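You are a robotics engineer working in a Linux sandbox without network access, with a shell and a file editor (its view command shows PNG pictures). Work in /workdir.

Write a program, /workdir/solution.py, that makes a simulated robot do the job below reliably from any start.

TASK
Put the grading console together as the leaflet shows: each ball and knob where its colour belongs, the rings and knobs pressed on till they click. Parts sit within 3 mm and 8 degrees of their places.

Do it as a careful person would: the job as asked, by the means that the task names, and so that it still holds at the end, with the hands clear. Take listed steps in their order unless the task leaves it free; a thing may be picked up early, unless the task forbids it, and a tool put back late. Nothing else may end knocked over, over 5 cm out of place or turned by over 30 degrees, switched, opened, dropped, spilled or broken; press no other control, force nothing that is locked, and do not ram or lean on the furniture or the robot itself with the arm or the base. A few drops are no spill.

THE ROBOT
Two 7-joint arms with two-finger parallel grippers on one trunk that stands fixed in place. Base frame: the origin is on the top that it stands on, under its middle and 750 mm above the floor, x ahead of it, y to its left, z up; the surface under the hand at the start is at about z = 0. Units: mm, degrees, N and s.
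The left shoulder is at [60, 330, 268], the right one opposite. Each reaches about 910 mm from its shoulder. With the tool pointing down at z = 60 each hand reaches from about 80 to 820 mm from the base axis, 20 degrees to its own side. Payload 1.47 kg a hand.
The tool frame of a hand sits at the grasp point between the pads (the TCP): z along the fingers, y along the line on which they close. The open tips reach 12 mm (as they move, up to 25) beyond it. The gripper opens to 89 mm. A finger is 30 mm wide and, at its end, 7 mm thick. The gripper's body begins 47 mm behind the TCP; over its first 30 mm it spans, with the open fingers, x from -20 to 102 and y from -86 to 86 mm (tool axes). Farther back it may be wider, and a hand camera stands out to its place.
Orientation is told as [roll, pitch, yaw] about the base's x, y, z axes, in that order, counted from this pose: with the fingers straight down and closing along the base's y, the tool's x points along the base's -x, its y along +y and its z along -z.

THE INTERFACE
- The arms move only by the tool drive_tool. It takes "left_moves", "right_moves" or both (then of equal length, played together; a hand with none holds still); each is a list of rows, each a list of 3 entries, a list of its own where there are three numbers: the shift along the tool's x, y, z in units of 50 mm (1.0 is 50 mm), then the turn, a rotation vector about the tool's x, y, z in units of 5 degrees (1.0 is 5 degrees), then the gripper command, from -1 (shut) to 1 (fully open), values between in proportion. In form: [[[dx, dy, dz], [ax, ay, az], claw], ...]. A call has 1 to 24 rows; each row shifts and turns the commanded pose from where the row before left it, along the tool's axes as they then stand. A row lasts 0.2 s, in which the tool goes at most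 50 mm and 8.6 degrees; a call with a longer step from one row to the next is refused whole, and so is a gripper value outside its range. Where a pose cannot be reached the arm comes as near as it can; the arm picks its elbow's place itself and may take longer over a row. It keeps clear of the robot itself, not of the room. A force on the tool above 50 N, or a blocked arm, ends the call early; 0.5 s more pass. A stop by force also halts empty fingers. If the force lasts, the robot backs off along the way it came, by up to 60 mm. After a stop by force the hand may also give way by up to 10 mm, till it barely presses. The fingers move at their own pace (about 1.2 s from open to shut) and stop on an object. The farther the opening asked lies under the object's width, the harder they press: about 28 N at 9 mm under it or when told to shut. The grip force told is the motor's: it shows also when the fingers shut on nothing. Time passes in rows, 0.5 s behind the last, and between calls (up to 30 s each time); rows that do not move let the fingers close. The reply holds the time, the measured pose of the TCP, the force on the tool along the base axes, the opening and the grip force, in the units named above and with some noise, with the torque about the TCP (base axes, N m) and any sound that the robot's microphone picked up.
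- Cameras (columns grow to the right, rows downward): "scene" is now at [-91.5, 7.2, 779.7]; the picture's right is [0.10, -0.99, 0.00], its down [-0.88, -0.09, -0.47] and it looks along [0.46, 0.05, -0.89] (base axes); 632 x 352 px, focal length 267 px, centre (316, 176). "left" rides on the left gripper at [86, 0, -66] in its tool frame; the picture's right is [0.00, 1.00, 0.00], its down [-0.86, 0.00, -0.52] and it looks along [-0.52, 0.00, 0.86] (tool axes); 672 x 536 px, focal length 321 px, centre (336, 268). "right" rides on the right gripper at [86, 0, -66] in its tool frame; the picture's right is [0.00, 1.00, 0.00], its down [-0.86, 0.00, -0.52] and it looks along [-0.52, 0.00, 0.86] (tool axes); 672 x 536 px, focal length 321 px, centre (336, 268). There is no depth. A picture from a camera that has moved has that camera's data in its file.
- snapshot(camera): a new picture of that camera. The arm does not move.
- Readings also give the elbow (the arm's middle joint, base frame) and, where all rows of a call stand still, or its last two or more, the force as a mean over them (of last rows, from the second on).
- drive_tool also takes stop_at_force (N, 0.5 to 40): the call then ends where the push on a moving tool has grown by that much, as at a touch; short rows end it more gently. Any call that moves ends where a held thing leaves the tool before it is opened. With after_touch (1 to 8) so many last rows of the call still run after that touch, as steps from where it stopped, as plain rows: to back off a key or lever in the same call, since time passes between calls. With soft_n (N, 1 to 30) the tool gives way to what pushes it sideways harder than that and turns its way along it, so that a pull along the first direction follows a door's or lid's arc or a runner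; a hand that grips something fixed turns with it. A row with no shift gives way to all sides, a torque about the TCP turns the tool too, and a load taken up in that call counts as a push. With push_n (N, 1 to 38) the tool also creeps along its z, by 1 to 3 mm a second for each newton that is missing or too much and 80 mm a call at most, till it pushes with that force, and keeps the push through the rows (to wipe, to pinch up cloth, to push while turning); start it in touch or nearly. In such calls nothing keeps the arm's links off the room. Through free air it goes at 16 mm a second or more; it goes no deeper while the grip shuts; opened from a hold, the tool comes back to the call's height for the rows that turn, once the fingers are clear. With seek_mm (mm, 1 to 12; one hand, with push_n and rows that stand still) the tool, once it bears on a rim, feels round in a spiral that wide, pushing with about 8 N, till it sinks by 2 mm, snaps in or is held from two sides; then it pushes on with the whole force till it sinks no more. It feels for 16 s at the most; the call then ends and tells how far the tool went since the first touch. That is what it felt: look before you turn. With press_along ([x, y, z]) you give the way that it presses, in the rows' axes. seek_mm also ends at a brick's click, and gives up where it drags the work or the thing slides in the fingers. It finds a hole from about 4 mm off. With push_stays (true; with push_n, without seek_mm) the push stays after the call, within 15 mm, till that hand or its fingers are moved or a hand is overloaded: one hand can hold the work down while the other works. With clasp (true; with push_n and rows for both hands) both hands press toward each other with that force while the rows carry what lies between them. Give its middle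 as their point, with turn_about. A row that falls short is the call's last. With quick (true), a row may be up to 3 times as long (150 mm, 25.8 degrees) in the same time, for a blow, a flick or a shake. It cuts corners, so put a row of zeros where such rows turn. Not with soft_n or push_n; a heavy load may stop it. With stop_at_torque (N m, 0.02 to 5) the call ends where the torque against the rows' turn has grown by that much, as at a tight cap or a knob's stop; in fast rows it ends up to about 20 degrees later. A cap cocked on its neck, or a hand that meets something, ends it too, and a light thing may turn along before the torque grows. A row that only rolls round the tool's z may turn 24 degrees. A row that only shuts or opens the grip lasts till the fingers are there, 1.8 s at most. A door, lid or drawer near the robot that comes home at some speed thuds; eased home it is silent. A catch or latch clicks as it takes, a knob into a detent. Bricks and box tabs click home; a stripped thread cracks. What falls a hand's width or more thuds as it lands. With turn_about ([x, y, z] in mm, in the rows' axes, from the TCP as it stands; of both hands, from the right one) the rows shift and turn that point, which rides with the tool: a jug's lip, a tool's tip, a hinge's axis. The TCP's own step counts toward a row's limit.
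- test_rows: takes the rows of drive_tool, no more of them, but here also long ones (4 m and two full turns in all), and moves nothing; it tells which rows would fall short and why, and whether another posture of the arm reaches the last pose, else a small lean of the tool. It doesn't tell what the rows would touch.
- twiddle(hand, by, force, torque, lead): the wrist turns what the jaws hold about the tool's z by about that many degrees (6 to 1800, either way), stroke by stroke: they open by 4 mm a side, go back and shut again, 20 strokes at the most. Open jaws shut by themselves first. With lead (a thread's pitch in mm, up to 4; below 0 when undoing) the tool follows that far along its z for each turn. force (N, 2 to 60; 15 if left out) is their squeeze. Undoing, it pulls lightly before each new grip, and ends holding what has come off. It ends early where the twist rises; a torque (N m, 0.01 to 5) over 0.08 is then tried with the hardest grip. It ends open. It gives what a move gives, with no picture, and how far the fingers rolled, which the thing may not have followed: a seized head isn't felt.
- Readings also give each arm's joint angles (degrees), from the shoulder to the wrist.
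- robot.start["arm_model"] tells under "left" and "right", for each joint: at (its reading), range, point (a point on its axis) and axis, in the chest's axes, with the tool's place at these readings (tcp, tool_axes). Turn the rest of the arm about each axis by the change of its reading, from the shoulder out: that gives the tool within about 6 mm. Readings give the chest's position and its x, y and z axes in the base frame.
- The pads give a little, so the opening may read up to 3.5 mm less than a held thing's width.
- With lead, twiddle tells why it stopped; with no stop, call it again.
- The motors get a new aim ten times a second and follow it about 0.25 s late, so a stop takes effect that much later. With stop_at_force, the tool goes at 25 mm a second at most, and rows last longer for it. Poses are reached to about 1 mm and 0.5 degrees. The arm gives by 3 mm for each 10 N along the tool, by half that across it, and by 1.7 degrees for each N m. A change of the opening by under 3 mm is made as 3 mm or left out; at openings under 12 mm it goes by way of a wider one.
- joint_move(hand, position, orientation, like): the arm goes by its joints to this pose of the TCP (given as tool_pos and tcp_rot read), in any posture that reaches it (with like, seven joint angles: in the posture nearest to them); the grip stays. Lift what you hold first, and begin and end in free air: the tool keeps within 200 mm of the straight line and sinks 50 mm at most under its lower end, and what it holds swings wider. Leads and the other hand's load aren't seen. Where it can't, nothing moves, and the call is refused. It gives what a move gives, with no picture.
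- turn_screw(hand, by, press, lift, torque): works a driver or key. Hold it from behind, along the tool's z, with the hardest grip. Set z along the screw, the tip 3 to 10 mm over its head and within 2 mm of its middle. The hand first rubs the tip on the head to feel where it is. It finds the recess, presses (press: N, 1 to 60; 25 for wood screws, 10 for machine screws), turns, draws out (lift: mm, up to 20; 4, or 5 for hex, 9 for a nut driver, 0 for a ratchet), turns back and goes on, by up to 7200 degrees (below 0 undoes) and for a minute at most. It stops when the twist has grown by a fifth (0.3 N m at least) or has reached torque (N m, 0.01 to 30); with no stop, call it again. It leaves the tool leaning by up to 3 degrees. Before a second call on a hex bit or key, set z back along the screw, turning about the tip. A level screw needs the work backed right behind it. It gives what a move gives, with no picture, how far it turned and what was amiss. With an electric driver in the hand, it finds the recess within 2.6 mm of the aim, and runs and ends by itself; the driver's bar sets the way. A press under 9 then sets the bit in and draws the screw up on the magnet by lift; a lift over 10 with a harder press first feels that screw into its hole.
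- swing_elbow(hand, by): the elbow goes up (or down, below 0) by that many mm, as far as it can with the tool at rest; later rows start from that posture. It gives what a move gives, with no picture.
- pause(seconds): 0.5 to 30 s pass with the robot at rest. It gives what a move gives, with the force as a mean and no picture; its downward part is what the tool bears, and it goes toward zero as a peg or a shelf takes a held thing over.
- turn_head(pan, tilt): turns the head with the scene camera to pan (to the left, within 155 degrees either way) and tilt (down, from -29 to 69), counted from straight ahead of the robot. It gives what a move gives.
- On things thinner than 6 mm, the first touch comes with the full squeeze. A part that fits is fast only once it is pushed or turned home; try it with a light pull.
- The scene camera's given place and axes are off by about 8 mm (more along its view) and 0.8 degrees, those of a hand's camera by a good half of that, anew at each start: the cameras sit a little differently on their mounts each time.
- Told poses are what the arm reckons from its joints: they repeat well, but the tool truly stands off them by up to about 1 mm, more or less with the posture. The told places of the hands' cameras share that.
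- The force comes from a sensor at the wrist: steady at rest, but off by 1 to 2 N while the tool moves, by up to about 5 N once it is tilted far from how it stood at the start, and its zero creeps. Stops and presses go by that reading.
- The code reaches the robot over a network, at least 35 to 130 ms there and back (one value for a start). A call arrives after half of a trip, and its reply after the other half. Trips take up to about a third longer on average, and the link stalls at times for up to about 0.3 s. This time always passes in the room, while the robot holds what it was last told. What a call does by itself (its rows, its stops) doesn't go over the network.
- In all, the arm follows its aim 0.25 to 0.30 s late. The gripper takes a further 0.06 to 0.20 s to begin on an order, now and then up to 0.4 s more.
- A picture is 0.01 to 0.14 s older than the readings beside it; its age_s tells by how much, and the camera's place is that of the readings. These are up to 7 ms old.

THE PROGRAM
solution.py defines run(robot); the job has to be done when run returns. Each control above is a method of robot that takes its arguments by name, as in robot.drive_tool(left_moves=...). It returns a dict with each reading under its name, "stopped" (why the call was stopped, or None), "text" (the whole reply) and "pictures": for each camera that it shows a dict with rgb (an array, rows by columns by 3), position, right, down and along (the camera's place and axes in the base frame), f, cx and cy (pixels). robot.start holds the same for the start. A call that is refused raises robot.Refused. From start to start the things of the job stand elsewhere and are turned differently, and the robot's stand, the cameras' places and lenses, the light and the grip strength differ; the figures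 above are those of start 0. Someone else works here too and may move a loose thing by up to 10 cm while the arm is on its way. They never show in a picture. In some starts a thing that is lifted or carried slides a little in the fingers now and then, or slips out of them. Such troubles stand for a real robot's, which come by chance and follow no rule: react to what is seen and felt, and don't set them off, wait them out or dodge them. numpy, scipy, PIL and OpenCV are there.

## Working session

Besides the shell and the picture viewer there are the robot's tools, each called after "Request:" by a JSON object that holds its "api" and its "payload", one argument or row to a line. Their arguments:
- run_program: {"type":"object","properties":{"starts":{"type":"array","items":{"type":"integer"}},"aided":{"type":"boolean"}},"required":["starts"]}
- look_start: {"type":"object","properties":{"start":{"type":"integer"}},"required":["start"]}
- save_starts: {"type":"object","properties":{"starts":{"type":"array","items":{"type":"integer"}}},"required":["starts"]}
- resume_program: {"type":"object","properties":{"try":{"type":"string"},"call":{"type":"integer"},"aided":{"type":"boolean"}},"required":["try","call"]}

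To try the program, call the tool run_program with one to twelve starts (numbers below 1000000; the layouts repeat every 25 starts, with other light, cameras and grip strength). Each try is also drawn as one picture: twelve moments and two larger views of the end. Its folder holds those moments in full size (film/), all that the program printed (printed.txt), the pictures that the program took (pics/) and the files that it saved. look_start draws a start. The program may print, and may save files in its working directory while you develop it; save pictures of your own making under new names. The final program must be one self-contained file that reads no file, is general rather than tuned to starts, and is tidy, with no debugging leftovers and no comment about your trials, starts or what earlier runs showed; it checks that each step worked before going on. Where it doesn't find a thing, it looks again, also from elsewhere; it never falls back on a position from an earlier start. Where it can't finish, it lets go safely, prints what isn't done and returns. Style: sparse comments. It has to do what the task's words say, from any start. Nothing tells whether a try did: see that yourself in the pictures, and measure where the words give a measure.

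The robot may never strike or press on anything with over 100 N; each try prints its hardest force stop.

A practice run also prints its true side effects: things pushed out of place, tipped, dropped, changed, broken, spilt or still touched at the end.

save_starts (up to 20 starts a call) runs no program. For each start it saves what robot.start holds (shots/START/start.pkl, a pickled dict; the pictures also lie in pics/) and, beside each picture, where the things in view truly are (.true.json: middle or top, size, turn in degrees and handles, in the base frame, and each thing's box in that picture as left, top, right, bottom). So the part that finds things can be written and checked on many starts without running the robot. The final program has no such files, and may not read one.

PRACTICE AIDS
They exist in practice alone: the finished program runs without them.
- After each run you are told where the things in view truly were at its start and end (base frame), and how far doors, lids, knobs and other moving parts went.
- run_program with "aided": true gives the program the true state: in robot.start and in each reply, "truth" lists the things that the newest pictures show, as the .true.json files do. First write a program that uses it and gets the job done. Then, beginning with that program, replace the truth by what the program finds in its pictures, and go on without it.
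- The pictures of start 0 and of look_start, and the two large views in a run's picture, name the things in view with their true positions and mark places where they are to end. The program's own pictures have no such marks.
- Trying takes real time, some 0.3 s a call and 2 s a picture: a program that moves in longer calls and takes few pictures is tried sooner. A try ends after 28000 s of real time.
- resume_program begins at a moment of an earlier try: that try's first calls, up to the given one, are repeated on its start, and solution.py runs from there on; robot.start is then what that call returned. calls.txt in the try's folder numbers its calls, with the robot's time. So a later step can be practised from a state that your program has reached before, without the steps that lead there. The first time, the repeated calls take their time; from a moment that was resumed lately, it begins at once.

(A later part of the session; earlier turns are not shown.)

```bash
cd /workdir; cat src/b_vision.py
```

```text
class View:
    """One picture, with its camera's pose corrected by the mount's error."""

    def __init__(self, picture, mount=np.zeros(6), white=np.ones(3)):
        self.rgb = np.asarray(picture['rgb'], np.float32)
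        u, _, vt = np.linalg.svd(np.array([picture['right'], picture['down'], picture['along']], float).T)
        self.told = np.array(picture['position'], float), u @ vt
        self.f, self.middle = picture['f'], np.array([picture['cx'], picture['cy']]) - 0.5
        self.white = white
        self.remount(mount)
        self.free = np.zeros(self.rgb.shape[:2], np.float32)
        self.free[3:-3, 3:-3] = 1
        self.smooth = cv2.GaussianBlur(self.rgb, (0, 0), 0.8)
        self.tensor = gradient_tensor(self.smooth)
        self.grain = 1.0 + 2.0 * np.sqrt(np.median(self.tensor[..., 0] + self.tensor[..., 2]))

    def remount(self, mount):
        position, axes = self.told
        self.eye, self.axes = position + axes @ mount[:3], axes @ turn(mount[3:])

    def mask(self, corners, margin):
        """Leaves out what lies behind a convex thing."""
        cover = np.zeros(self.free.shape, np.uint8)
        cv2.fillConvexPoly(cover, cv2.convexHull(np.round(self.project(corners)).astype(np.int32)), 1)
        self.free[cv2.dilate(cover, np.ones((2 * margin + 1,) * 2, np.uint8)) > 0] = 0

    def mask_gripper(self, pose, width, margin):
        for box in gripper_boxes(width):
            self.mask(pose.to_base(list(product(*box.T))), margin)

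    def project(self, points):
        q = (points - self.eye) @ self.axes
        return q[..., :2] / np.maximum(q[..., 2:], 1.0) * self.f + self.middle

    def on_plane(self, uv, z):
        ray = np.concatenate([(uv - self.middle) / self.f, np.ones_like(uv[..., :1])], -1) @ self.axes.T
        return self.eye + ray * (z - self.eye[2]) / ray[..., 2:]

    def sees(self, points):
        return sample(self.free, self.project(points)) > 0.5

    def colour(self, points):
        """The median colour at these points, the light's cast taken out."""
        seen = points[self.sees(points)]
        return np.median(sample(self.smooth, self.project(seen)), 0) / self.white if len(seen) else np.ones(3)

    def from_above(self, middle, z, half, step):
        span = np.arange(-half, half, step)
        points = np.stack(np.meshgrid(middle[0] + span, middle[1] + span, [z], indexing='ij'), -1)[:, :, 0]
        uv = self.project(points)
        return points, sample(self.smooth, uv), sample(self.free, uv)


def sample(image, uv, mode=cv2.INTER_LINEAR):
    uv = np.clip(uv, -50, 2000).astype(np.float32)
    if uv.ndim == 2:
        return cv2.remap(image, uv[None], None, mode)[0]
    return cv2.remap(image, uv, None, mode)


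def gradient_tensor(image):
    """The products of the gradients, with changes of hue counting more than those of brightness."""
    image = cv2.transform(image, 3 * np.eye(3) - 2 / 3)
    gx, gy = (cv2.Scharr(image, cv2.CV_32F, i, 1 - i, scale=1 / 32) for i in (1, 0))
    return np.dstack([np.einsum('ijk,ijk->ij', a, b) for a, b in ((gx, gx), (gx, gy), (gy, gy))])


def colour_name(rgb, names):
    """The first name is the one for no colour."""
    hue, saturation, _ = cv2.cvtColor(np.float32([[rgb / max(rgb.max(), 1e-6)]]), cv2.COLOR_RGB2HSV)[0, 0]
    if saturation < 0.27:
        return names[0]
    name = min(names[1:], key=lambda n: abs(wrap(hue - HUES[n])), default=None)
    return name if name and abs(wrap(hue - HUES[name])) < 35 else None


def outline(part, eye):
    """The part's visible edges as points, tangents and weights."""
    kind, centre, axis = part.kind, part.centre, part.axis
    sight = eye - centre
    if kind is BALL:
        radial, tangent = circle(unit(sight), 48)
        sine = kind.radius / norm(sight)
        return centre + kind.radius * (sine * unit(sight) + np.sqrt(1 - sine ** 2) * radial), tangent, np.ones(48)
    radial, tangent = circle(axis, 48 if kind is RING else 32)
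    r, h, (inset, c) = kind.radius, kind.height / 2, kind.chamfer
    bevel = c * radial + inset * axis
    rims = [(r, -h, -axis, radial, 0.4), (r, h - c, radial, bevel, 0.15), (r - inset, h, bevel, axis, 0.4)]
    rims += [(bore, side * h, side * axis, side * axis, 1.0) for bore, side in zip(kind.bores, (1, -1))]
    pieces = []
    for radius, height, below, above, crease in rims:
        points = centre + radius * radial + height * axis
        faces = sum((((eye - points) * normal).sum(1) > 0).astype(int) for normal in (below, above))
        pieces.append((points[faces > 0], tangent[faces > 0], np.where(faces == 1, 1.0, crease)[faces > 0]))
    across = sight - (sight @ axis) * axis
    if norm(across) > 1.2 * r:
        sine = r / norm(across)
        count = int(kind.height / 2.2 * norm(across) / norm(sight))
        heights = np.linspace(-h, h - c, count + 2)[1:-1, None]
        for side in (-1, 1):
            out = sine * unit(across) + side * np.sqrt(1 - sine ** 2) * cross(axis, unit(across))
            pieces.append((centre + r * out + heights * axis, np.tile(axis, (count, 1)), np.ones(count)))
    return [np.concatenate(column) for column in zip(*pieces)]


class Edges:
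    """The picture's edges (or bright lines) across a model's points."""
    STEP = 0.5

    def __init__(self, view, points, tangents, reach, lines=False):
        self.uv = view.project(points)
        along = unit(view.project(points + 0.2 * tangents) - self.uv)
        self.normal = along[:, ::-1] * [1, -1]
        q = (points - view.eye) @ view.axes
        pull = np.c_[self.normal, -(self.normal * q[:, :2]).sum(1) / q[:, 2]] * view.f / q[:, 2:]
        self.pull = pull @ view.axes.T
        self.span = np.arange(-np.ceil(reach), np.ceil(reach) + 0.1, self.STEP)
        track = self.uv[:, None] + self.span[:, None] * self.normal[:, None]
        if lines:
            grey = sample(view.smooth, track, cv2.INTER_CUBIC).mean(2)
            sides = np.pad(grey, ((0, 0), (6, 6)), 'edge')
            strength = grey
            contrast = np.maximum(grey - np.maximum(sides[:, :-12], sides[:, 12:]), 0)
            quality = contrast ** 2 / (contrast ** 2 + (3 * view.grain) ** 2)
        else:
            xx, xy, yy = np.moveaxis(sample(view.tensor, track, cv2.INTER_CUBIC), 2, 0)
            nx, ny = self.normal.T[..., None]
            total = np.maximum(xx + yy, 1e-6)
            across = np.clip(nx * nx * xx + 2 * nx * ny * xy + ny * ny * yy, 1e-6, total)
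            strength = np.sqrt(across)
            quality = np.maximum(5 * across - 4 * total, 0) / (total + view.grain ** 2)
            quality *= np.sqrt(strength / cv2.dilate(strength, np.ones((1, 13), np.uint8)))
        before, here, after = strength[:, :-2], strength[:, 1:-1], strength[:, 2:]
        quality = quality[:, 1:-1] * ((here > before) & (here >= after))
        offset = self.span[1:-1] + self.STEP * 0.5 * (after - before) / np.maximum(2 * here - before - after, 1e-6)
        best = np.argsort(-quality, 1)[:, :3 + int(reach / 4)]
        self.quality = np.take_along_axis(quality, best, 1)
        self.offset = np.take_along_axis(np.clip(offset, -99, 99), best, 1)

    def nearest(self, shift, blur):
        """For each point, moved across by shift, the best edge's offset and how well it fits."""
        fit = self.quality * np.exp(-0.5 * ((self.offset - shift[:, None]) / blur) ** 2)
        rows, best = np.arange(len(fit)), fit.argmax(1)
        return self.offset[rows, best], fit[rows, best]

    def search(self, slopes, weights, ranges):
        """The best step on a grid; slopes are pixels across for each unit of each freedom."""
        ranges = np.asarray(ranges, float)
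        counts = np.ceil(ranges * np.sqrt((slopes ** 2).mean(0)) / 0.8)
        coarse = max(1.0, (np.prod(2 * counts + 1) / 8000) ** (1 / max(1, np.count_nonzero(counts))))
        grid = np.stack(np.meshgrid(*[np.linspace(-r, r, 2 * int(np.ceil(n / coarse)) + 1)
                                      for r, n in zip(ranges, counts)]), -1).reshape(-1, len(ranges))
        apart = (self.span[:, None] - self.offset[:, None]) / coarse
        table = (self.quality[:, None] * np.exp(-0.5 * apart ** 2)).max(2) * weights[:, None]
        cells = np.clip(np.rint((grid @ slopes.T - self.span[0]) / self.STEP), 0, len(self.span) - 1).astype(int)
        votes = table[np.arange(len(table)), cells].sum(1)
        return grid[np.argmax(votes * (1 - 0.02 * ((grid / np.maximum(ranges, 1e-6)) ** 2).sum(1)))]

    def polish(self, slopes, weights, step, stiffness, pulled_to):
        for blur in (1.6, 1.2, 0.9, 0.8):
            offset, fit = self.nearest(slopes @ step, blur)
            weighted = slopes.T * (weights * fit)
            step = np.linalg.solve(weighted @ slopes + np.diag(stiffness), weighted @ offset + stiffness * pulled_to)
        return step, weights @ self.nearest(slopes @ step, 0.9)[1] / weights.sum()


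def freedom(shift=None, about=None, reach=0.0, sway=10.0):
    """One way that a part may move in a fit: searched within reach, held back beyond about sway."""
    return np.r_[np.zeros(3) if shift is None else shift, np.zeros(3) if about is None else about, reach, sway]


def fit_part(view, part, freedoms, bench=None):
    """Moves the part till its outline lies on the picture's edges, and scores the match."""
    freedoms = np.array(freedoms)
    shifts, abouts, ranges = freedoms[:, :3], freedoms[:, 3:6], freedoms[:, 6]
    stiffness, gone = 1 / freedoms[:, 7] ** 2, np.zeros(len(freedoms))
    for first in (True, False):
        points, tangents, weights = outline(part, view.eye)
        seen = view.sees(points)
        if bench and not first:
            seen &= ~bench.hides(points + 2 * UP, view.eye)
        share = weights[seen].sum() / weights.sum()
        if share < 0.4:
            return replace(part, score=0.0)
        points, tangents, weights = points[seen], tangents[seen], weights[seen]
        distance = norm(part.centre - view.eye)
        scale = view.f / max((part.centre - view.eye) @ view.axes[:, 2], 30)
        edges = Edges(view, points, tangents, 4 + first * 1.4 * scale * (ranges * norm(shifts)).max())
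        slopes = edges.pull @ shifts.T + cross(points - part.centre, edges.pull) @ np.radians(abouts.T)
        step = edges.search(slopes, weights, ranges) if first else np.zeros(len(freedoms))
        step, score = edges.polish(slopes, weights, step, stiffness, -gone)
        if part.kind is KNOB and not part.lying and not first:
            # A standing knob's side may be as dark as its shadow, so its top counts by itself too.
            top = (points - part.centre)[:, 2] > 0.47 * KNOB.height
            score = max(score, 0.72 * edges.nearest(slopes @ step, 1.5)[1][top].sum() / max(32, top.sum()))
        gone += step
        part = replace(part, centre=part.centre + step @ shifts, axis=turn(step @ abouts) @ part.axis,
                       score=score * min(1.0, 0.45 + 0.65 * share), distance=distance)
        if score < 0.25:
            break
    return part


def slide(reach):
    return [freedom(shift=level(a), reach=reach) for a in (0.0, 90.0)]


def fit_resting(view, part, reach, bench):
    """Fits a part that lies on something, so that its height is known."""
    freedoms = slide(reach)
    if part.lying:
        freedoms.append(freedom(about=UP, reach=15, sway=30))
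    if part.kind is RING and abs(part.axis[2]) < 0.999:
        freedoms += [freedom(about=level(a), sway=1.5) for a in (0.0, 90.0)] + [freedom(shift=UP, sway=0.2)]
    return fit_part(view, part, freedoms, bench)


def name_colour(view, part):
    if part.kind is RING:
        spots = part.centre + RING.height / 2 * UP + 24 * circle(part.axis, 24)[0]
    else:
        sight = unit(view.eye - part.centre)
        shares = (0.2, 0.4, 0.55) if part.kind is BALL else (0.25, 0.5, 0.7)
        spots = part.centre + np.concatenate([s * part.kind.radius * circle(sight, 12)[0] for s in shares])
    return colour_name(view.colour(spots), part.kind.colours)


def bore_contrast(view, part):
    """How plainly the knob's end that faces the camera shows a hole (0: not at all)."""
    out = part.axis * np.sign((view.eye - part.centre) @ part.axis)
    face, radial = part.centre + out * KNOB.height / 2, circle(out, 12)[0]
    middles = face + np.r_[[np.zeros(3)], radial[::2], 2 * radial][:, None]
    hole, rim = (sample(view.smooth, view.project(middles + r * radial)).sum(2) for r in (1.4, 5.5))
    return max(0.0, ((np.percentile(rim, 38, axis=1) - hole.mean(1)) / (np.median(rim, 1) + 20)).max())


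@lru_cache(maxsize=None)
def circle_kernels(radii):
    size = int(max(radii)) + 6
    y, x = np.mgrid[-size:size + 1, -size:size + 1]
    bands = [np.exp(-0.5 * ((np.hypot(x, y) - radius) / 1.8) ** 2) for radius in radii]
    band = np.mean([band / band.sum() for band in bands], 0)
    return [np.float32(band * f(2 * np.arctan2(y, x))) for f in (np.cos, np.sin)]


def peaks(points, answer, least):
    top = (answer == cv2.dilate(answer, np.ones((11, 11), np.uint8))) & (answer > least)
    return points[top][np.argsort(-answer[top])]


def round_spots(view, middle, z, half, radii):
    """Where round outlines with these radii may lie at this height."""
    points, image, free = view.from_above(middle, z, half, 1.0)
    xx, xy, yy = np.moveaxis(gradient_tensor(image), 2, 0)
    damp = cv2.erode(free, np.ones((3, 3), np.uint8)) / (xx + yy + (1.5 * view.grain) ** 2)
    fields = np.float32((xx - yy) * damp), np.float32(2 * xy * damp)
    answer = sum(cv2.filter2D(f, -1, k, borderType=cv2.BORDER_CONSTANT) for f, k in zip(fields, circle_kernels(radii)))
    return peaks(points, answer * (free > 0.5), 0.14)


def contrast(rgb, other):
    """How much a colour stands out from another, by its hue or by being brighter."""
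    ratio = np.log((rgb + 12) / (other + 12))
    brighter = ratio.mean(-1, keepdims=True)
    return norm(ratio - brighter) + 0.6 * np.maximum(brighter[..., 0], 0)


def small_spots(view, middle, z, half):
    """Where a patch of a knob's size stands out from what lies round it."""
    points, image, free = view.from_above(middle, z, half, 2.0)
    image = cv2.GaussianBlur(image, (0, 0), 1.5)
    sides = [np.where(np.roll(free, shift, (0, 1)) > 0.5, contrast(image, np.roll(image, shift, (0, 1))), 0.3)
             for shift in np.rint(12 * level(np.arange(0, 360, 45))[:, :2]).astype(int)]
    return peaks(points, cv2.GaussianBlur(np.float32(np.sort(sides, 0)[1] * (free > 0.5)), (0, 0), 2.5), 0.07)


def guesses(view, bench, kind, spot):
    """The ways a part could lie so that it shows at this spot."""
    uv = view.project(spot)
    for floor in (PLATE_TOP,) if spot[2] > PLATE_TOP else (0.0, BOARD_TOP):
        if kind is RING:
            top = flat = view.on_plane(uv, floor + kind.height)
            for _ in range(2):
                ring = bench.resting_ring(top[:2])
                top = view.on_plane(uv, ring.centre[2] + kind.height / 2)
            yield bench.resting_ring((top - ring.axis * kind.height / 2)[:2])
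            if bench.floor(flat) == floor and ring.axis[2] < 0.999:
                yield Part(RING, flat - UP * kind.height / 2)
            continue
        centre = view.on_plane(uv, floor + kind.radius)
        if floor in bench.floor(centre + 8 * level(np.arange(0, 360, 45))):
            yield Part(kind, view.on_plane(uv, floor + kind.height / 2))
            if kind is KNOB:
                yield from (Part(kind, centre, level(float(yaw))) for yaw in range(0, 180, 30))


def plausible(view, bench, part):
    """Whether a part can lie there, and is more than the look of something on the kit."""
    if bench.wall_gap(part.centre) < 0.3 * part.kind.height or bench.table_margin(part.centre) < 0:
        return False
    if part.kind is RING:
        top = view.project(part.centre + RING.height / 2 * UP)
        return part.score > 0.62 or all(norm(bench.frame.to_local(view.on_plane(top, z))[:2] - circles).min() > 12
                                        for circles, z in ((SOCKETS, PLATE_TOP), (BALL_RESTS, BOARD_TOP + 4)))
    floor = part.centre[2] - part.half_height
    floors = bench.floor(part.centre + (2 if floor > 5 else 6) * level(np.arange(0, 360, 45)))
    if not ((abs(floors - floor) < 2).any() if floor > 5 else (floors == 0).all()):
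        return False
    radial = part.kind.radius * circle(unit(view.eye - part.centre), 16)[0]
    if part.kind is BALL and floor < PLATE_TOP - 2:
        middle, rim = (view.colour(part.centre + share * radial).sum() for share in (0.3, 0.75))
        return 0.6 < rim / middle < 1.5
    around = sample(view.smooth, view.project(part.centre + 2.1 * radial))
    return np.percentile(contrast(view.colour(part.centre + 0.5 * radial) * view.white, around), 25) > 0.07


def part_at(view, bench, kind, spot):
    """The best match for a part of this kind that shows at about this spot, or None."""
    def best_of(parts, reach):
        fits = sorted((fit_resting(view, part, reach, bench) for part in parts), key=lambda p: -p.score)
        return next((p for p in fits if p.score > 0.25 and plausible(view, bench, p)), None)

    def both_ways(parts):
        return parts + [part.flipped() for part in parts if kind is RING or part.lying]

    first = list(guesses(view, bench, kind, spot))
    best = best_of(both_ways(first) if kind is RING else first, 11.0 if kind is BALL else 8.0)
    if best and kind is KNOB:
        others = list(guesses(view, bench, kind, best.centre)) if best.score < 0.6 else []
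        best = best_of(both_ways([best] + others), 3.0)
    colour = best and name_colour(view, best)
    return replace(best, colour=colour) if colour else None


def find_parts(view, bench):
    """All the loose parts that this picture may show."""
    ahead, half = view.on_plane(view.middle - [0, 60], 0.0), min(330, int(1.1 * view.eye[2]))
    searches = [(RING, 11, partial(round_spots, radii=(17.5, 20.0, 28.5))),
                (BALL, 20, partial(round_spots, radii=(21.0,))), (KNOB, 10, small_spots)]
    found = []
    for (kind, height, search), floor in product(searches, (6.0, PLATE_TOP)):
        spots = search(view, ahead, floor + height, half)
        if len(spots):
            off_console = box_gap(bench.frame.to_local(spots) * [1, 1, 0] + UP, BODY)
            keep = off_console < 8 if floor == PLATE_TOP else off_console > 0
            spots = spots[keep & (bench.table_margin(spots) > 0) & ~bench.hides(spots + 8 * UP, view.eye)]
        for spot in spots[:14]:
            known = bench.fitted() + [part for part in found if part.score > 0.6]
            if not any(norm(p.centre - view.on_plane(view.project(spot), p.centre[2])) < 0.8 * p.spread
                       and (kind is not RING or p.kind is RING) for p in known):
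                found += filter(None, [part_at(view, bench, kind, spot)])
    kept = bench.fitted()
    for part in sorted(found, key=lambda p: -p.score):
        if not any(part.overlaps(other) for other in kept):
            kept.append(part)
    return [part for part in kept if part.score > WEAK_MATCH]


def refind(view, bench, part):
    """A part seen before, if this picture shows it at about the same place."""
    seen = fit_resting(view, part, 4.0, bench)
    if seen.score > WEAK_MATCH and plausible(view, bench, seen) and name_colour(view, seen) == part.colour:
        return seen
    return None


def fit_held(view, tool, held):
    """The held part in the tool's frame; only a clearly better match counts as a slide in the fingers."""
    x, y, z = tool.axes.T

    def fit(guess, sway, reach):
        freedoms = [freedom(shift=x, reach=reach, sway=sway), freedom(shift=z, reach=reach, sway=sway ** 2 + 0.2),
                    freedom(shift=y, reach=1.5, sway=2)]
        if held.kind is not BALL:
            freedoms += [freedom(about=y, reach=1.5 * reach, sway=3 * sway), freedom(about=x, sway=1.0)]
        return tool.part_to_local(fit_part(view, tool.part_to_base(guess), freedoms))

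    near = fit(held, 0.5, 2.5)
    if near.score > 0.6:
        return near
    pitches = (0,) if held.kind is BALL else (0, -22, 22, -45, 45) + (180,) * (held.kind is RING)
    far = max((fit(replace(held, centre=held.centre + sink * UP, axis=turn([0, pitch, 0]) @ held.axis), 2.0, 7)
               for pitch, sink in product(pitches, (0, 9))), key=lambda p: p.score)
    return far if far.score > max(0.45, near.score + 0.14) else near if near.score > 0.3 else held


def fit_seated(view, part):
    freedoms = slide(5.0) + [freedom(shift=UP, reach=2, sway=1.5)]
    if part.kind is not BALL:
        freedoms += [freedom(about=level(a), sway=3) for a in (0.0, 90.0)]
    return fit_part(view, part, freedoms)


def is_seated(view, part, expected):
    if part.kind is BALL:
        cap = expected.centre + 17 * UP + 8 * circle(UP, 12)[0]
        plate = expected.centre + 2 * UP + 38 * circle(UP, 12)[0]
        colour = view.colour(cap)
        return colour_name(colour, BALL.colours) == expected.colour and colour.max() > 0.8 * view.colour(plate).max()
    return (part.score > 0.35 and norm((part.centre - expected.centre)[:2]) < 3.8 and part.axis[2] > 0.99
            and name_colour(view, part) == expected.colour)


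def console_guesses(view):
    """Frames where a dark plate of the console's size lies on something lighter, the likeliest first."""
    points, image, free = view.from_above((350, 0), 35, 520, 5.0)
    light = np.log(image.mean(2) + 10)
    light[free < 0.5] = np.median(light[free > 0.5])
    offsets = 5.0 * np.stack(np.mgrid[-45:46, -45:46, 0:1], -1)[:, :, 0]
    yaws, scores = np.arange(-90, 90, 5), []
    for yaw in yaws:
        local = Frame.flat(0, 0, yaw).to_local(offsets)
        score = 0
        for (i, silhouette), side in product(((0, 98), (1, 173)), (-1, 1)):
            out, beside = side * local[..., i] - silhouette, abs(local[..., 1 - i]) < BODY[1, 1 - i]
            outer, inner = (beside & (abs(out - middle) < 12) for middle in (12, -12))
            score = score + np.tanh(2 * cv2.filter2D(light, -1, np.float32(outer / outer.sum() - inner / inner.sum())))
        scores.append(score * (norm(points[..., :2]) < 680))
    best, turned = np.max(scores, 0), yaws[np.argmax(scores, 0)]
    peaks = (best == cv2.dilate(best, np.ones((21, 21), np.uint8))) & (best > 1.7)
    found = sorted(zip(-best[peaks], *points[peaks].T[:2], turned[peaks]))
    return [Frame.flat(x, y, yaw + 180 * (level(yaw)[:2] @ (x, y) < 0)) for _, x, y, yaw in found[:2]]


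def console_marks(bench):
    """Circles that show where the console is: the printed ones, or else the edges of the rings."""
    ringed = [seat.spot for seat in bench.seats if seat.kind is RING and seat.filled]
    top = RING.seated + RING.height / 2
    marks = [(spot, PLATE_TOP, 30.0) for spot in SOCKETS if spot not in ringed]
    printed = bool(marks)
    marks = marks or [(spot, top, r) for spot in ringed for r in (RING.bores[0], RING.radius - RING.chamfer[0])]
    radial, tangent = circle(UP, 48)
    points = np.concatenate([np.array([*spot, z]) + r * radial for spot, z, r in marks])
    return points, np.tile(tangent, (len(marks), 1)), printed


def console_edges(view, bench, frame, reach):
    local, tangents, printed = console_marks(bench)
    seen = view.sees(frame.to_base(local))
    if seen.sum() < 30:
        return None, None
    points = frame.to_base(local[seen])
    scale = view.f / ((points - view.eye) @ view.axes[:, 2]).min()
    return local[seen], Edges(view, points, tangents[seen] @ frame.axes.T, 6 + 1.6 * scale * reach, printed)


def fit_console(view, bench, reach):
    """The console's frame as this picture has it, and how well it matches."""
    frame, score, gone = bench.frame, 0.0, np.zeros(4)
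    stiffness = 1 / (np.array([2, 2, 2, 0.05]) * reach) ** 2
    for span in [reach / 3 ** i for i in range(3) if reach / 3 ** i > 3] + [0]:
        local, edges = console_edges(view, bench, frame, span)
        if edges is None:
            return frame, 0.0
        slopes = np.c_[edges.pull, np.radians(cross(local @ frame.axes.T, edges.pull)[:, 2])]
        weights = np.ones(len(local))
        step = edges.search(slopes, weights, span * np.array([1, 1, 0.2, 0.12]))
        step, score = edges.polish(slopes, weights, step, stiffness, -gone)
        gone += step
        frame = Frame(frame.origin + step[:3], turn(step[3] * UP) @ frame.axes)
    return frame, score


def calibrate(sightings, bench):
    """The camera's mount and the console's frame that agree best with these (view, frame) pairs."""
    marks = []
    for view, frame in sightings:
        local, edges = console_edges(view, bench, frame, 0)
        offset, fit = edges.nearest(np.zeros(len(local)), 1.5)
        marks.append((view, local, edges.uv + offset[:, None] * edges.normal, edges.normal * fit[:, None]))

    def misfit(x):
        errors = [x[:3] / 5.0, x[3:6] / 0.45]
        for view, local, uv, normal in marks:
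            view.remount(x[:6])
            errors.append(((view.project(Frame.flat(*x[6:]).to_base(local)) - uv) * normal).sum(1) * 0.6)
        return np.concatenate(errors)

    start = np.r_[np.zeros(6), bench.frame.origin[:2], bench.frame.yaw]
    x = least_squares(misfit, start, loss='soft_l1').x
    misfit(x)
    return x[:6], Frame.flat(*x[6:])


def light_cast(views, frame):
    """The colour that the grey plate takes on in these pictures."""
    plate = frame.to_base([(x, y, PLATE_TOP) for x in (8, 16, 24) for y in range(-150, 151, 10)])
    colour = np.median([view.colour(plate) for view in views], 0) / PLATE_TINT
    return colour / colour.mean()
```

```bash
cd /workdir; cat src/c_arm.py src/d_plan.py
```

```text
class Arm:
    """One arm with its gripper and camera."""

    def __init__(self, robot, name):
        self.robot, self.name = robot, name
        model, chest = robot.start['arm_model'][name], np.array(robot.start['chest position'])
        self.model_angles, self.limits = np.array(model['at']), np.array(model['range'])
        self.pivots, self.spins = np.array(model['point']) + chest, unit(np.array(model['axis']))
        self.model_tool = Frame(np.array(model['tcp']) + chest, np.array(model['tool_axes']).T)
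        self.shoulder = self.pivots[0]
        self.mount, self.white, self.console = np.zeros(6), np.ones(3), None
        self.asked_width, self.held, self.clicked = FULL_OPEN, None, False
        self.read(robot.start)

    def read(self, reply):
        position, (roll, lean, yaw), self.joints, self.force, self.width = (
            np.array(reply[f'{self.name}_{key}'], float)
            for key in ('tool_pos', 'tcp_rot', 'joint angles', 'ft_force', 'grip_width'))
        self.pose = Frame(position, tool_axes(yaw, lean, roll))
        sounds = str(reply.get('heard', ''))
        if 'snap' in sounds or 'pop' in sounds:
            self.clicked = sounds.rfind('snap') > sounds.rfind('pop')

    def call(self, control, **arguments):
        try:
            reply = getattr(self.robot, control)(**arguments)
        except self.robot.Refused as refusal:
            raise Refusal(f'{control} was refused: {refusal}') from None
        self.read(reply)
        if self.held and (self.width < self.asked_width + 6 or 'left the tool' in str(reply['stopped'])):
            part, self.held = self.pose.part_to_base(self.held), None
            raise Slip(part)
        return bool(reply['stopped'])

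    def forward(self, joints):
        """For rows of joint angles: the tool's poses, and a point on each joint's axis with its direction."""
        angles = np.radians(joints - self.model_angles)[..., None, None]
        skew = cross(np.eye(3), self.spins[:, None])
        steps = np.eye(3) + np.sin(angles) * skew + (1 - np.cos(angles)) * (skew @ skew)
        axes, point, pivots, spins = np.tile(np.eye(3), (len(joints), 1, 1)), self.pivots[0], [], []
        for i, link in enumerate(np.diff(self.pivots, axis=0, append=[self.model_tool.origin])):
            pivots.append(np.broadcast_to(point, (len(joints), 3)))
            spins.append(axes @ self.spins[i])
            axes = axes @ steps[:, i]
            point = point + axes @ link
        return Frame(point, axes @ self.model_tool.axes), np.stack(pivots, 1), np.stack(spins, 1)

    def inverse(self, poses, swivels):
        """Elbow-up joint angles for poses with the third joint at these angles, and whether each is in reach."""
        joints = np.tile([0, 0, 0, 125, 0, 55, 0.0], (len(swivels), 1))
        joints[:, 0] = heading(poses.origin - WRIST * poses.axes[..., 2] - self.shoulder) * self.spins[0, 2]
        joints[:, 2] = swivels
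        tool, _, spins = self.forward(joints)
        have, want = tool.axes[..., 1], poses.axes[..., 1]
        joints[:, 6] = np.degrees(np.arctan2((cross(have, want) * spins[:, 6]).sum(1), (have * want).sum(1)))
        for _ in range(16):
            tool, pivots, spins = self.forward(joints)
            error = np.c_[poses.origin - tool.origin, 100 * cross(tool.axes.mT, poses.axes.mT).sum(1)]
            if norm(error).max() < 0.3:
                break
            slopes = np.concatenate([cross(spins, tool.origin[:, None] - pivots), 200 * spins], 2)
            slopes[:, 2] = 0
            step = np.degrees(np.linalg.solve(slopes @ slopes.mT + 25 * np.eye(7), slopes @ error[..., None])[..., 0])
            joints += step * 25 / np.maximum(abs(step).max(1, keepdims=True), 25)
        joints[:, 6] = wrap(joints[:, 6])
        inside = ((joints > self.limits[:, 0] + 4) & (joints < self.limits[:, 1] - 4)).all(1)
        return joints, inside & (norm(error) < 0.3) & (joints[:, 3] > 25) & (joints[:, 5] > 12)

    def link_gap(self, joints, bench):
        tool, pivots, _ = self.forward(joints)
        hand = tool.origin - 170 * tool.axes[..., 2]
        spine = np.r_[np.linspace(pivots[:, 3], pivots[:, 4], 9), np.linspace(pivots[:, 5], hand, 4)]
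        gap = np.minimum(bench.wall_gap(spine), spine[..., 2] - BOARD_TOP)
        return np.minimum(gap, bench.side_margin(spine)).min(0) - 48

    def may_reach(self, poses):
        """A quick test of many poses by where the wrist would be."""
        wrist = poses.origin - WRIST * poses.axes[..., 2]
        return (abs(norm(wrist - self.shoulder) - 485) < 310) & (norm((wrist - self.shoulder * [1, -1, 1])[:, :2]) > 205)

    def clear_of_robot(self, pose):
        """Whether the hand keeps the distance that the robot asks for from both arms' bases."""
        hand = pose.to_base(gripper_points(70))[:, :2]
        return norm(hand - self.shoulder[:2]).min() > 74 and norm(hand - self.shoulder[:2] * [1, -1]).min() > 150

    def posture(self, bench, *poses):
        """Joint angles for the first pose, from which the others are in reach too, or None."""
        swivels = (0, 30, -30, 55, -55)
        joints, fine = self.inverse(Frame.stack(poses * len(swivels)), np.repeat(swivels, len(poses)))
        for rows, ok in zip(joints.reshape(-1, len(poses), 7), fine.reshape(-1, len(poses)).all(1)):
            if ok and np.ptp(rows, axis=0).max() < 70 and self.link_gap(rows, bench).min() > 8:
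                return rows[0]
        return None

    def twist(self, pose):
        """How far the wrist is wound at this pose, from the middle of its range."""
        return wrap(pose.yaw - heading(pose.origin - self.shoulder) - 180)

    def body(self):
        """Points on the hand and on what it holds, in the tool's frame."""
        points = gripper_points(round(float(self.width)))
        return np.r_[points, hull_points(self.held)] if self.held else points

    def drive(self, rows, **options):
        claw = 2 * self.asked_width / FULL_OPEN - 1
        rows = [[(shift / 50).tolist(), (about / 5).tolist(), claw] for shift, about in rows]
        return any(self.call('drive_tool', **{f'{self.name}_moves': rows[i:i + 24]}, **options)
                   for i in range(0, len(rows), 24))

    def line(self, goal, step=30.0, **options):
        """Moves the tool straight to the goal; tells whether it was stopped."""
        shift, about = goal.origin - self.pose.origin, turn_between(self.pose.axes, goal.axes)
        count = int(max(1, np.ceil(norm(shift) / step), np.ceil(norm(about) / 6)))
        return self.drive([(shift @ self.pose.axes @ turn(about * i / count) / count, about / count)
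                           for i in range(count)], **options)

    def feel(self, goal, force, step=2.5):
        return self.line(goal, step, stop_at_force=force)

    def rise(self, height):
        """Lifts the hand straight up till its lowest point is this high."""
        missing = height - self.pose.to_base(self.body())[:, 2].min()
        if missing > 2 and self.line(self.pose.shifted(missing * UP), 20.0):
            raise Setback('the hand was stopped on its way up')

    def grip(self, width):
        if width != self.asked_width:
            self.asked_width = float(width)
            self.drive([(np.zeros(3), np.zeros(3))])

    def swing_gap(self, start, end, bench):
        """The clearance at steps along a move by the joints."""
        joints = np.linspace(start, end, 3 + int(max(abs(end - start)[:6].max() / 4, abs(end - start)[6] / 15)))
        tool = self.forward(joints)[0]
        hand = bench.air_gap(self.body() @ tool.axes.mT + tool.origin[:, None]).min(1)
        return np.minimum(hand, self.link_gap(joints, bench))

    def route(self, goal, joints, bench):
        """Stops (pose, joints) on a clear way to the goal, as low as may be."""
        def tucked(pose, lift, radius):
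            out = pose.origin - self.shoulder
            inward = (np.clip(norm(out[:2]), *radius) - norm(out[:2])) * level(heading(out))
            return pose.shifted(lift * UP + inward)

        for radius, lift in product(((0, 900), (300, 420), (250, 280)), (0, 25, 60, 120, 200)):
            vias = [tucked(pose, lift, radius) for pose in (self.pose, goal)]
            for chosen in ([vias[1]], [vias[0]], vias) if lift or radius[0] else ([],):
                stops = [(pose, self.posture(bench, pose)) for pose in chosen] + [(goal, joints)]
                if any(q is None for _, q in stops):
                    continue
                path = [self.joints] + [q for _, q in stops]
                gaps = np.concatenate([self.swing_gap(a, b, bench) for a, b in zip(path, path[1:])])
                if gaps.min() >= min(10, gaps[0] - 1, gaps[-1] - 1):
                    return stops
        raise Refusal('there is no clear way for the arm')

    def travel(self, goal, joints, bench):
        if norm(goal.origin - self.pose.origin) < 40 and abs(joints - self.joints).max() < 15:
            stopped = self.line(goal)
        else:
            self.rise(CARRY_HEIGHT)
            stopped = any(self.swing(pose, q) for pose, q in self.route(goal, joints, bench))
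        if stopped or norm(goal.origin - self.pose.origin) > 8:
            raise Refusal('the arm did not get where it was sent')

    def swing(self, pose, joints):
        angles = Rotation.from_matrix(pose.axes @ TOOL_DOWN).as_euler('xyz', degrees=True)
        return self.call('joint_move', hand=self.name, position=pose.origin.tolist(),
                         orientation=angles.tolist(), like=joints.tolist())

    def park(self, bench):
        outward = 48.0 * np.sign(self.shoulder[1])
        spot = self.shoulder + 290 * level(outward) + 40 * UP
        if norm(self.pose.origin - spot) > 10:
            pose = Frame(spot, tool_axes(outward + 180 + np.clip(self.twist(self.pose), -140, 140)))
            self.travel(pose, self.inverse(Frame.stack([pose]), [0])[0][0], bench)

    def look(self):
        view = View(self.robot.snapshot(camera=self.name)['pictures'][self.name], self.mount, self.white)
        view.mask_gripper(self.pose, self.width, 1 if self.mount.any() else 18)
        return view
@dataclass
class Plan:
    cost: float
    arm: Arm
    pose: Frame
    width: float = 0.0
    held: Part = None
    hover: Frame = None
    joints: np.ndarray = None

    def at_hand(self):
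        """Whether the arm already hovers about where this plan begins."""
        pose = self.arm.pose
        return norm(self.hover.origin - pose.origin) < 25 and norm(turn_between(pose.axes, self.hover.axes)) < 12

    def adjusted(self, part):
        """This grasp for a part that is seen a little off its place, or None if it is farther off."""
        off = part.centre - self.pose.to_base(self.held.centre)
        return replace(self, pose=self.pose.shifted(off)) if norm(off) < 4 else None


def pose_for(held, part, yaw, lean=0.0):
    """The tool's pose that makes the held part coincide with the given one."""
    axes = tool_axes(yaw, lean)
    axes = tipping(axes @ held.axis, part.axis) @ axes
    return Frame(part.centre - axes @ held.centre, axes)


def grips(part):
    """Ways to hold a part, as (cost, the part in the tool's frame, the tool's yaws, its lean)."""
    tip, any_yaw = tip_reach(2 * part.kind.radius), np.arange(0, 360, 15.0)
    depths = {BALL: ((6, 0), (2.5, 4)), RING: ((3.5, 0), (2, 3), (0.5, 10)), KNOB: ((5.5, 0), (1.5, 2), (-3, 7))}[part.kind]
    leans = (0, -15, 15, -30, 30, -42, 42)
    if part.lying:
        depths, leans = ((8.5, 0), (5, 3)), (0, -10, -20, -30, -42, 15, 30, 45, 60)
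    for (depth, cost), lean, x in product(depths, leans, (0, -4, 4, -8, 8, -11, 11, -13, 13)):
        sine, cosine = np.sin(np.radians(lean)), np.cos(np.radians(lean))
        inside = (depth - (15 * np.sign(lean) + x) * sine) / cosine
        if inside < min(1.0, depth):
            continue
        held = replace(part, centre=np.array([x, 0, tip - inside]), axis=np.array([sine, 0, -cosine]))
        cost += 0.04 * x * x + 0.2 * abs(lean) * (not part.lying) + max(0, depth - inside)
        if part.upright:
            yield cost, held, any_yaw, lean
        elif part.lying:
            for side in (-1, 1):
                for axis, yaw in (([cosine, 0, sine], heading(-side * part.axis)),
                                  ([0, 1.0, 0], heading(side * part.axis) - 90)):
                    held = replace(held, axis=side * np.array(axis))
                    yield cost + min(set_down_leans(held), default=[99])[0], held, [yaw], lean
        else:
            held = replace(held, axis=-held.axis)
            yield cost + min(set_down_leans(held), default=[99])[0], held, any_yaw, lean


def set_down_leans(held):
    """(cost, lean, the tool's height) for setting a held part down so that it stands, or else lies."""
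    slant = np.degrees(np.arctan2(held.axis[0], -held.axis[2]))
    body = gripper_points(round(held.across))
    leans = (np.r_[np.clip(slant, -30, 62), np.arange(-20, 63, 10.25)] if held.kind is KNOB
             else np.clip([slant, wrap(slant + 180)], -36, 67))
    for lean in leans:
        tool = Frame(np.zeros(3), tool_axes(0, lean))
        part = tool.part_to_base(held)
        off, height = np.degrees(np.arccos(np.clip(part.axis[2], -1, 1))), part.half_height - part.centre[2]
        drop = max(0, (2 + 7 * (body[:, 2] < -10) - tool.to_base(body)[:, 2]).max() - height)
        cost = 2.5 * drop + 0.02 * abs(lean)
        if off < (31 if held.kind is KNOB else 75):
            yield cost + 0.2 * off, lean, height + drop
        elif held.kind is KNOB and abs(off - 90) < 31:
            yield cost + 30 + 0.2 * abs(off - 90), lean, height + drop
        elif held.kind is RING and off > 150:
            yield cost + 70, lean, height + drop


class Planner:
    """Picks hands and poses; costs weigh tight room, awkward grips and long ways."""

    def __init__(self, arms, bench):
        self.arms, self.bench = arms, bench
        self.active = arms[0]
        self.failed = []

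    @staticmethod
    def strain(arm, points):
        across = -np.sign(arm.shoulder[1]) * points[..., 1]
        return 0.03 * np.maximum(0, norm((points - arm.shoulder)[..., :2]) - 580) + 0.02 * np.maximum(0, across - 80)

    def effort(self, arm, poses):
        def likeness(pose):
            return norm((poses.origin - pose.origin)[:, :2]), (poses.axes * pose.axes).sum((1, 2))

        away, aligned = likeness(arm.pose)
        cost = 0.008 * abs(arm.twist(poses) - arm.twist(arm.pose)) + 3 * ((away > 20) | (aligned < 2.97))
        for away, aligned in (likeness(pose) for other, pose in self.failed if other is arm):
            cost += (away < 50) * (6 + 20 * (aligned > 2.75))
        return np.where(arm.may_reach(poses), cost + self.strain(arm, poses.origin) + 3 * (arm is not self.active), np.inf)

    def crowding(self, pose, widths, skip):
        body = np.concatenate([gripper_points(round(w)) for w in widths])
        points, bulky = pose.to_base(body), 5 * (body[:, 2] < -10)
        floor = (self.bench.floor_gap(points) - bulky).min()
        gap = (self.bench.gap(points, skip) - bulky).min() if floor > 0.3 else -np.inf
        return 8 * max(0, 1.9 - floor) + 0.25 * max(0, 9 - gap) ** 2 if gap > -1 else np.inf

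    def cheapest(self, plans, surcharge, descend=True):
        """The best plan that its arm can carry out, or None."""
        best, lowest, costs = None, 150.0, np.array([plan.cost for plan in plans], float)
        for arm in {plan.arm for plan in plans}:
            mine = [i for i, plan in enumerate(plans) if plan.arm is arm]
            costs[mine] += self.effort(arm, Frame.stack([plans[i].pose for i in mine]))
        for i in np.argsort(costs):
            if costs[i] >= lowest - 0.3:
                break
            plan = plans[i]
            if not plan.arm.clear_of_robot(plan.pose):
                continue
            plan.hover = plan.pose
            if descend:
                body = np.r_[gripper_points(round(plan.width)), hull_points(plan.held)]
                plan.hover = plan.pose.shifted(max(35, CARRY_HEIGHT - plan.pose.to_base(body)[:, 2].min()) * UP)
            plan.cost = costs[i] + surcharge(plan)
            if plan.cost < lowest:
                plan.joints = plan.arm.posture(self.bench, plan.hover, *[plan.pose] * descend)
                if plan.joints is not None:
                    plan.cost += 0.003 * plan.joints[2] ** 2
                    if plan.cost < lowest:
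                        best, lowest = plan, plan.cost
        return best

    def view(self, target, distance, sights, arms=None):
        """A look at the target along one of the sights, each (cost, yaw, angle from the vertical)."""
        plans = []
        for arm, (cost, yaw, tilt), (extra, lean) in product(arms or self.arms, sights, ((0, 18), (2, 0), (2, 34))):
            eye = target + distance * (np.cos(np.radians(tilt)) * UP - np.sin(np.radians(tilt)) * level(yaw))
            axes = tool_axes(yaw, lean - tilt)
            plans.append(Plan(cost + extra, arm, Frame(eye - axes @ CAMERA, axes)))

        def surcharge(plan):
            body = plan.pose.to_base(plan.arm.body())
            blocked = self.bench.air_gap(body).min() < 15 or self.bench.table_margin(body).min() < 0
            return np.inf if blocked or self.bench.hides(target[None], plan.pose.to_base(CAMERA))[0] else 0

        return self.cheapest(plans, surcharge, descend=False)

    def grasp(self, part, seat):
        ways = [(cost, held, pose_for(held, part, yaw, lean)) for cost, held, yaws, lean in grips(part) for yaw in yaws]
        plans = []
        for arm in self.arms:
            seating = self.seating(arm, next(grips(seat.part(self.bench.frame)))[1], seat)
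            onward = part.upright * (self.strain(arm, seating.pose.origin) if seating else 30)
            plans += [Plan(cost + extra + onward, arm, pose, held.across + spare, held)
                      for (cost, held, pose), (spare, extra) in product(ways, ((16, 0), (9, 3)))]

        def surcharge(plan):
            cost = self.crowding(plan.pose, (plan.width, plan.held.across), part.centre)
            if np.isfinite(cost):
                cost += 12 * self.bench.hides(hull_points(part) + 2 * UP, plan.hover.to_base(CAMERA)).mean()
            return cost

        return self.cheapest(plans, surcharge)

    def seating(self, arm, held, seat):
        if held.axis[2] > -0.78:
            return None
        part, size = seat.part(self.bench.frame), 2 * seat.kind.radius
        plans = []
        for yaw in np.arange(-180, 180, 15.0):
            pose = pose_for(held, part, self.bench.frame.yaw + yaw)
            drop = max(0, PLATE_TOP + 2 - pose.to_base(gripper_points(round(size)))[:, 2].min())
            if drop < (16 if seat.kind is BALL else 3):
                plans.append(Plan(0.025 * abs(yaw), arm, pose.shifted(drop * UP), size + 11, held))
        return self.cheapest(plans, lambda plan: self.crowding(plan.pose, (size, plan.width), part.centre))

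    def pressing(self, seat):
        part = seat.part(self.bench.frame)
        width = {BALL: 51, RING: 44, KNOB: 0}[seat.kind]
        held = Part(seat.kind, (tip_reach(width) + part.half_height) * UP, -UP)
        plans = [Plan(0.01 * abs(yaw), arm, pose_for(held, part, self.bench.frame.yaw + yaw), width, held)
                 for arm in self.arms for yaw in np.arange(-180, 180, 15.0)]
        return self.cheapest(plans, lambda plan: self.crowding(plan.pose, (width,), part.centre))

    def free_spots(self, held, seat):
        """Flat, roomy spots for a part on its way to the seat, as (cost, spot)."""
        bench, here = self.bench, self.active.pose.origin
        spots = bench.frame.to_base(list(product(range(-245, 130, 20), range(-400, 401, 20), [0])))
        spots[:, 2] = bench.floor(spots)
        round_about = spots[:, None] + (held.kind.radius + 20) * level(np.arange(0, 360, 30))
        flat = (bench.floor_gap(round_about + 5 * UP).min(1) > 4.9) & (bench.floor(round_about) == spots[:, 2:]).all(1)
        room = bench.gap(spots + 10 * UP) - held.kind.radius
        goal = seat.part(bench.frame).centre
        taker = min(self.arms, key=lambda arm: norm(goal - arm.shoulder) - 130 * (arm is self.active))
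        cost = 0.15 * np.maximum(0, 65 - room) + 0.01 * norm((spots - here)[:, :2]) + 0.005 * norm(spots - goal)
        for arm in (self.active, taker):
            cost += 0.1 * np.maximum(0, abs(norm((spots - arm.shoulder)[:, :2]) - 450) - 150)
        chosen = []
        for i in np.argsort(cost):
            if flat[i] and room[i] > 30 and spots[i, 2] < PLATE_TOP and all(norm(spots[i] - s) > 35 for _, s in chosen):
                chosen.append((cost[i], spots[i]))
        return chosen[:14]

    def set_down(self, held, seat):
        size, plans = held.across, []
        for (cost, spot), (extra, lean, height), yaw in product(
                self.free_spots(held, seat), sorted(set_down_leans(held))[:4], np.arange(0, 360, 22.5)):
            axes = tool_axes(yaw, lean)
            origin = spot - axes @ held.centre * [1, 1, 0] + height * UP
            plans.append(Plan(cost + extra, self.active, Frame(origin, axes), size + 14, held))

        def surcharge(plan):
            cost, part = self.crowding(plan.pose, (size, plan.width), None), plan.pose.part_to_base(held)
            if part.lying and np.isfinite(cost):
                regrip = Frame(part.centre + 18 * UP, tool_axes(heading(-part.axis)))
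                if plan.arm.posture(self.bench, regrip) is None:
                    return np.inf
                cost += self.crowding(regrip, (plan.width,), None)
            return cost

        return self.cheapest(plans, surcharge)
```

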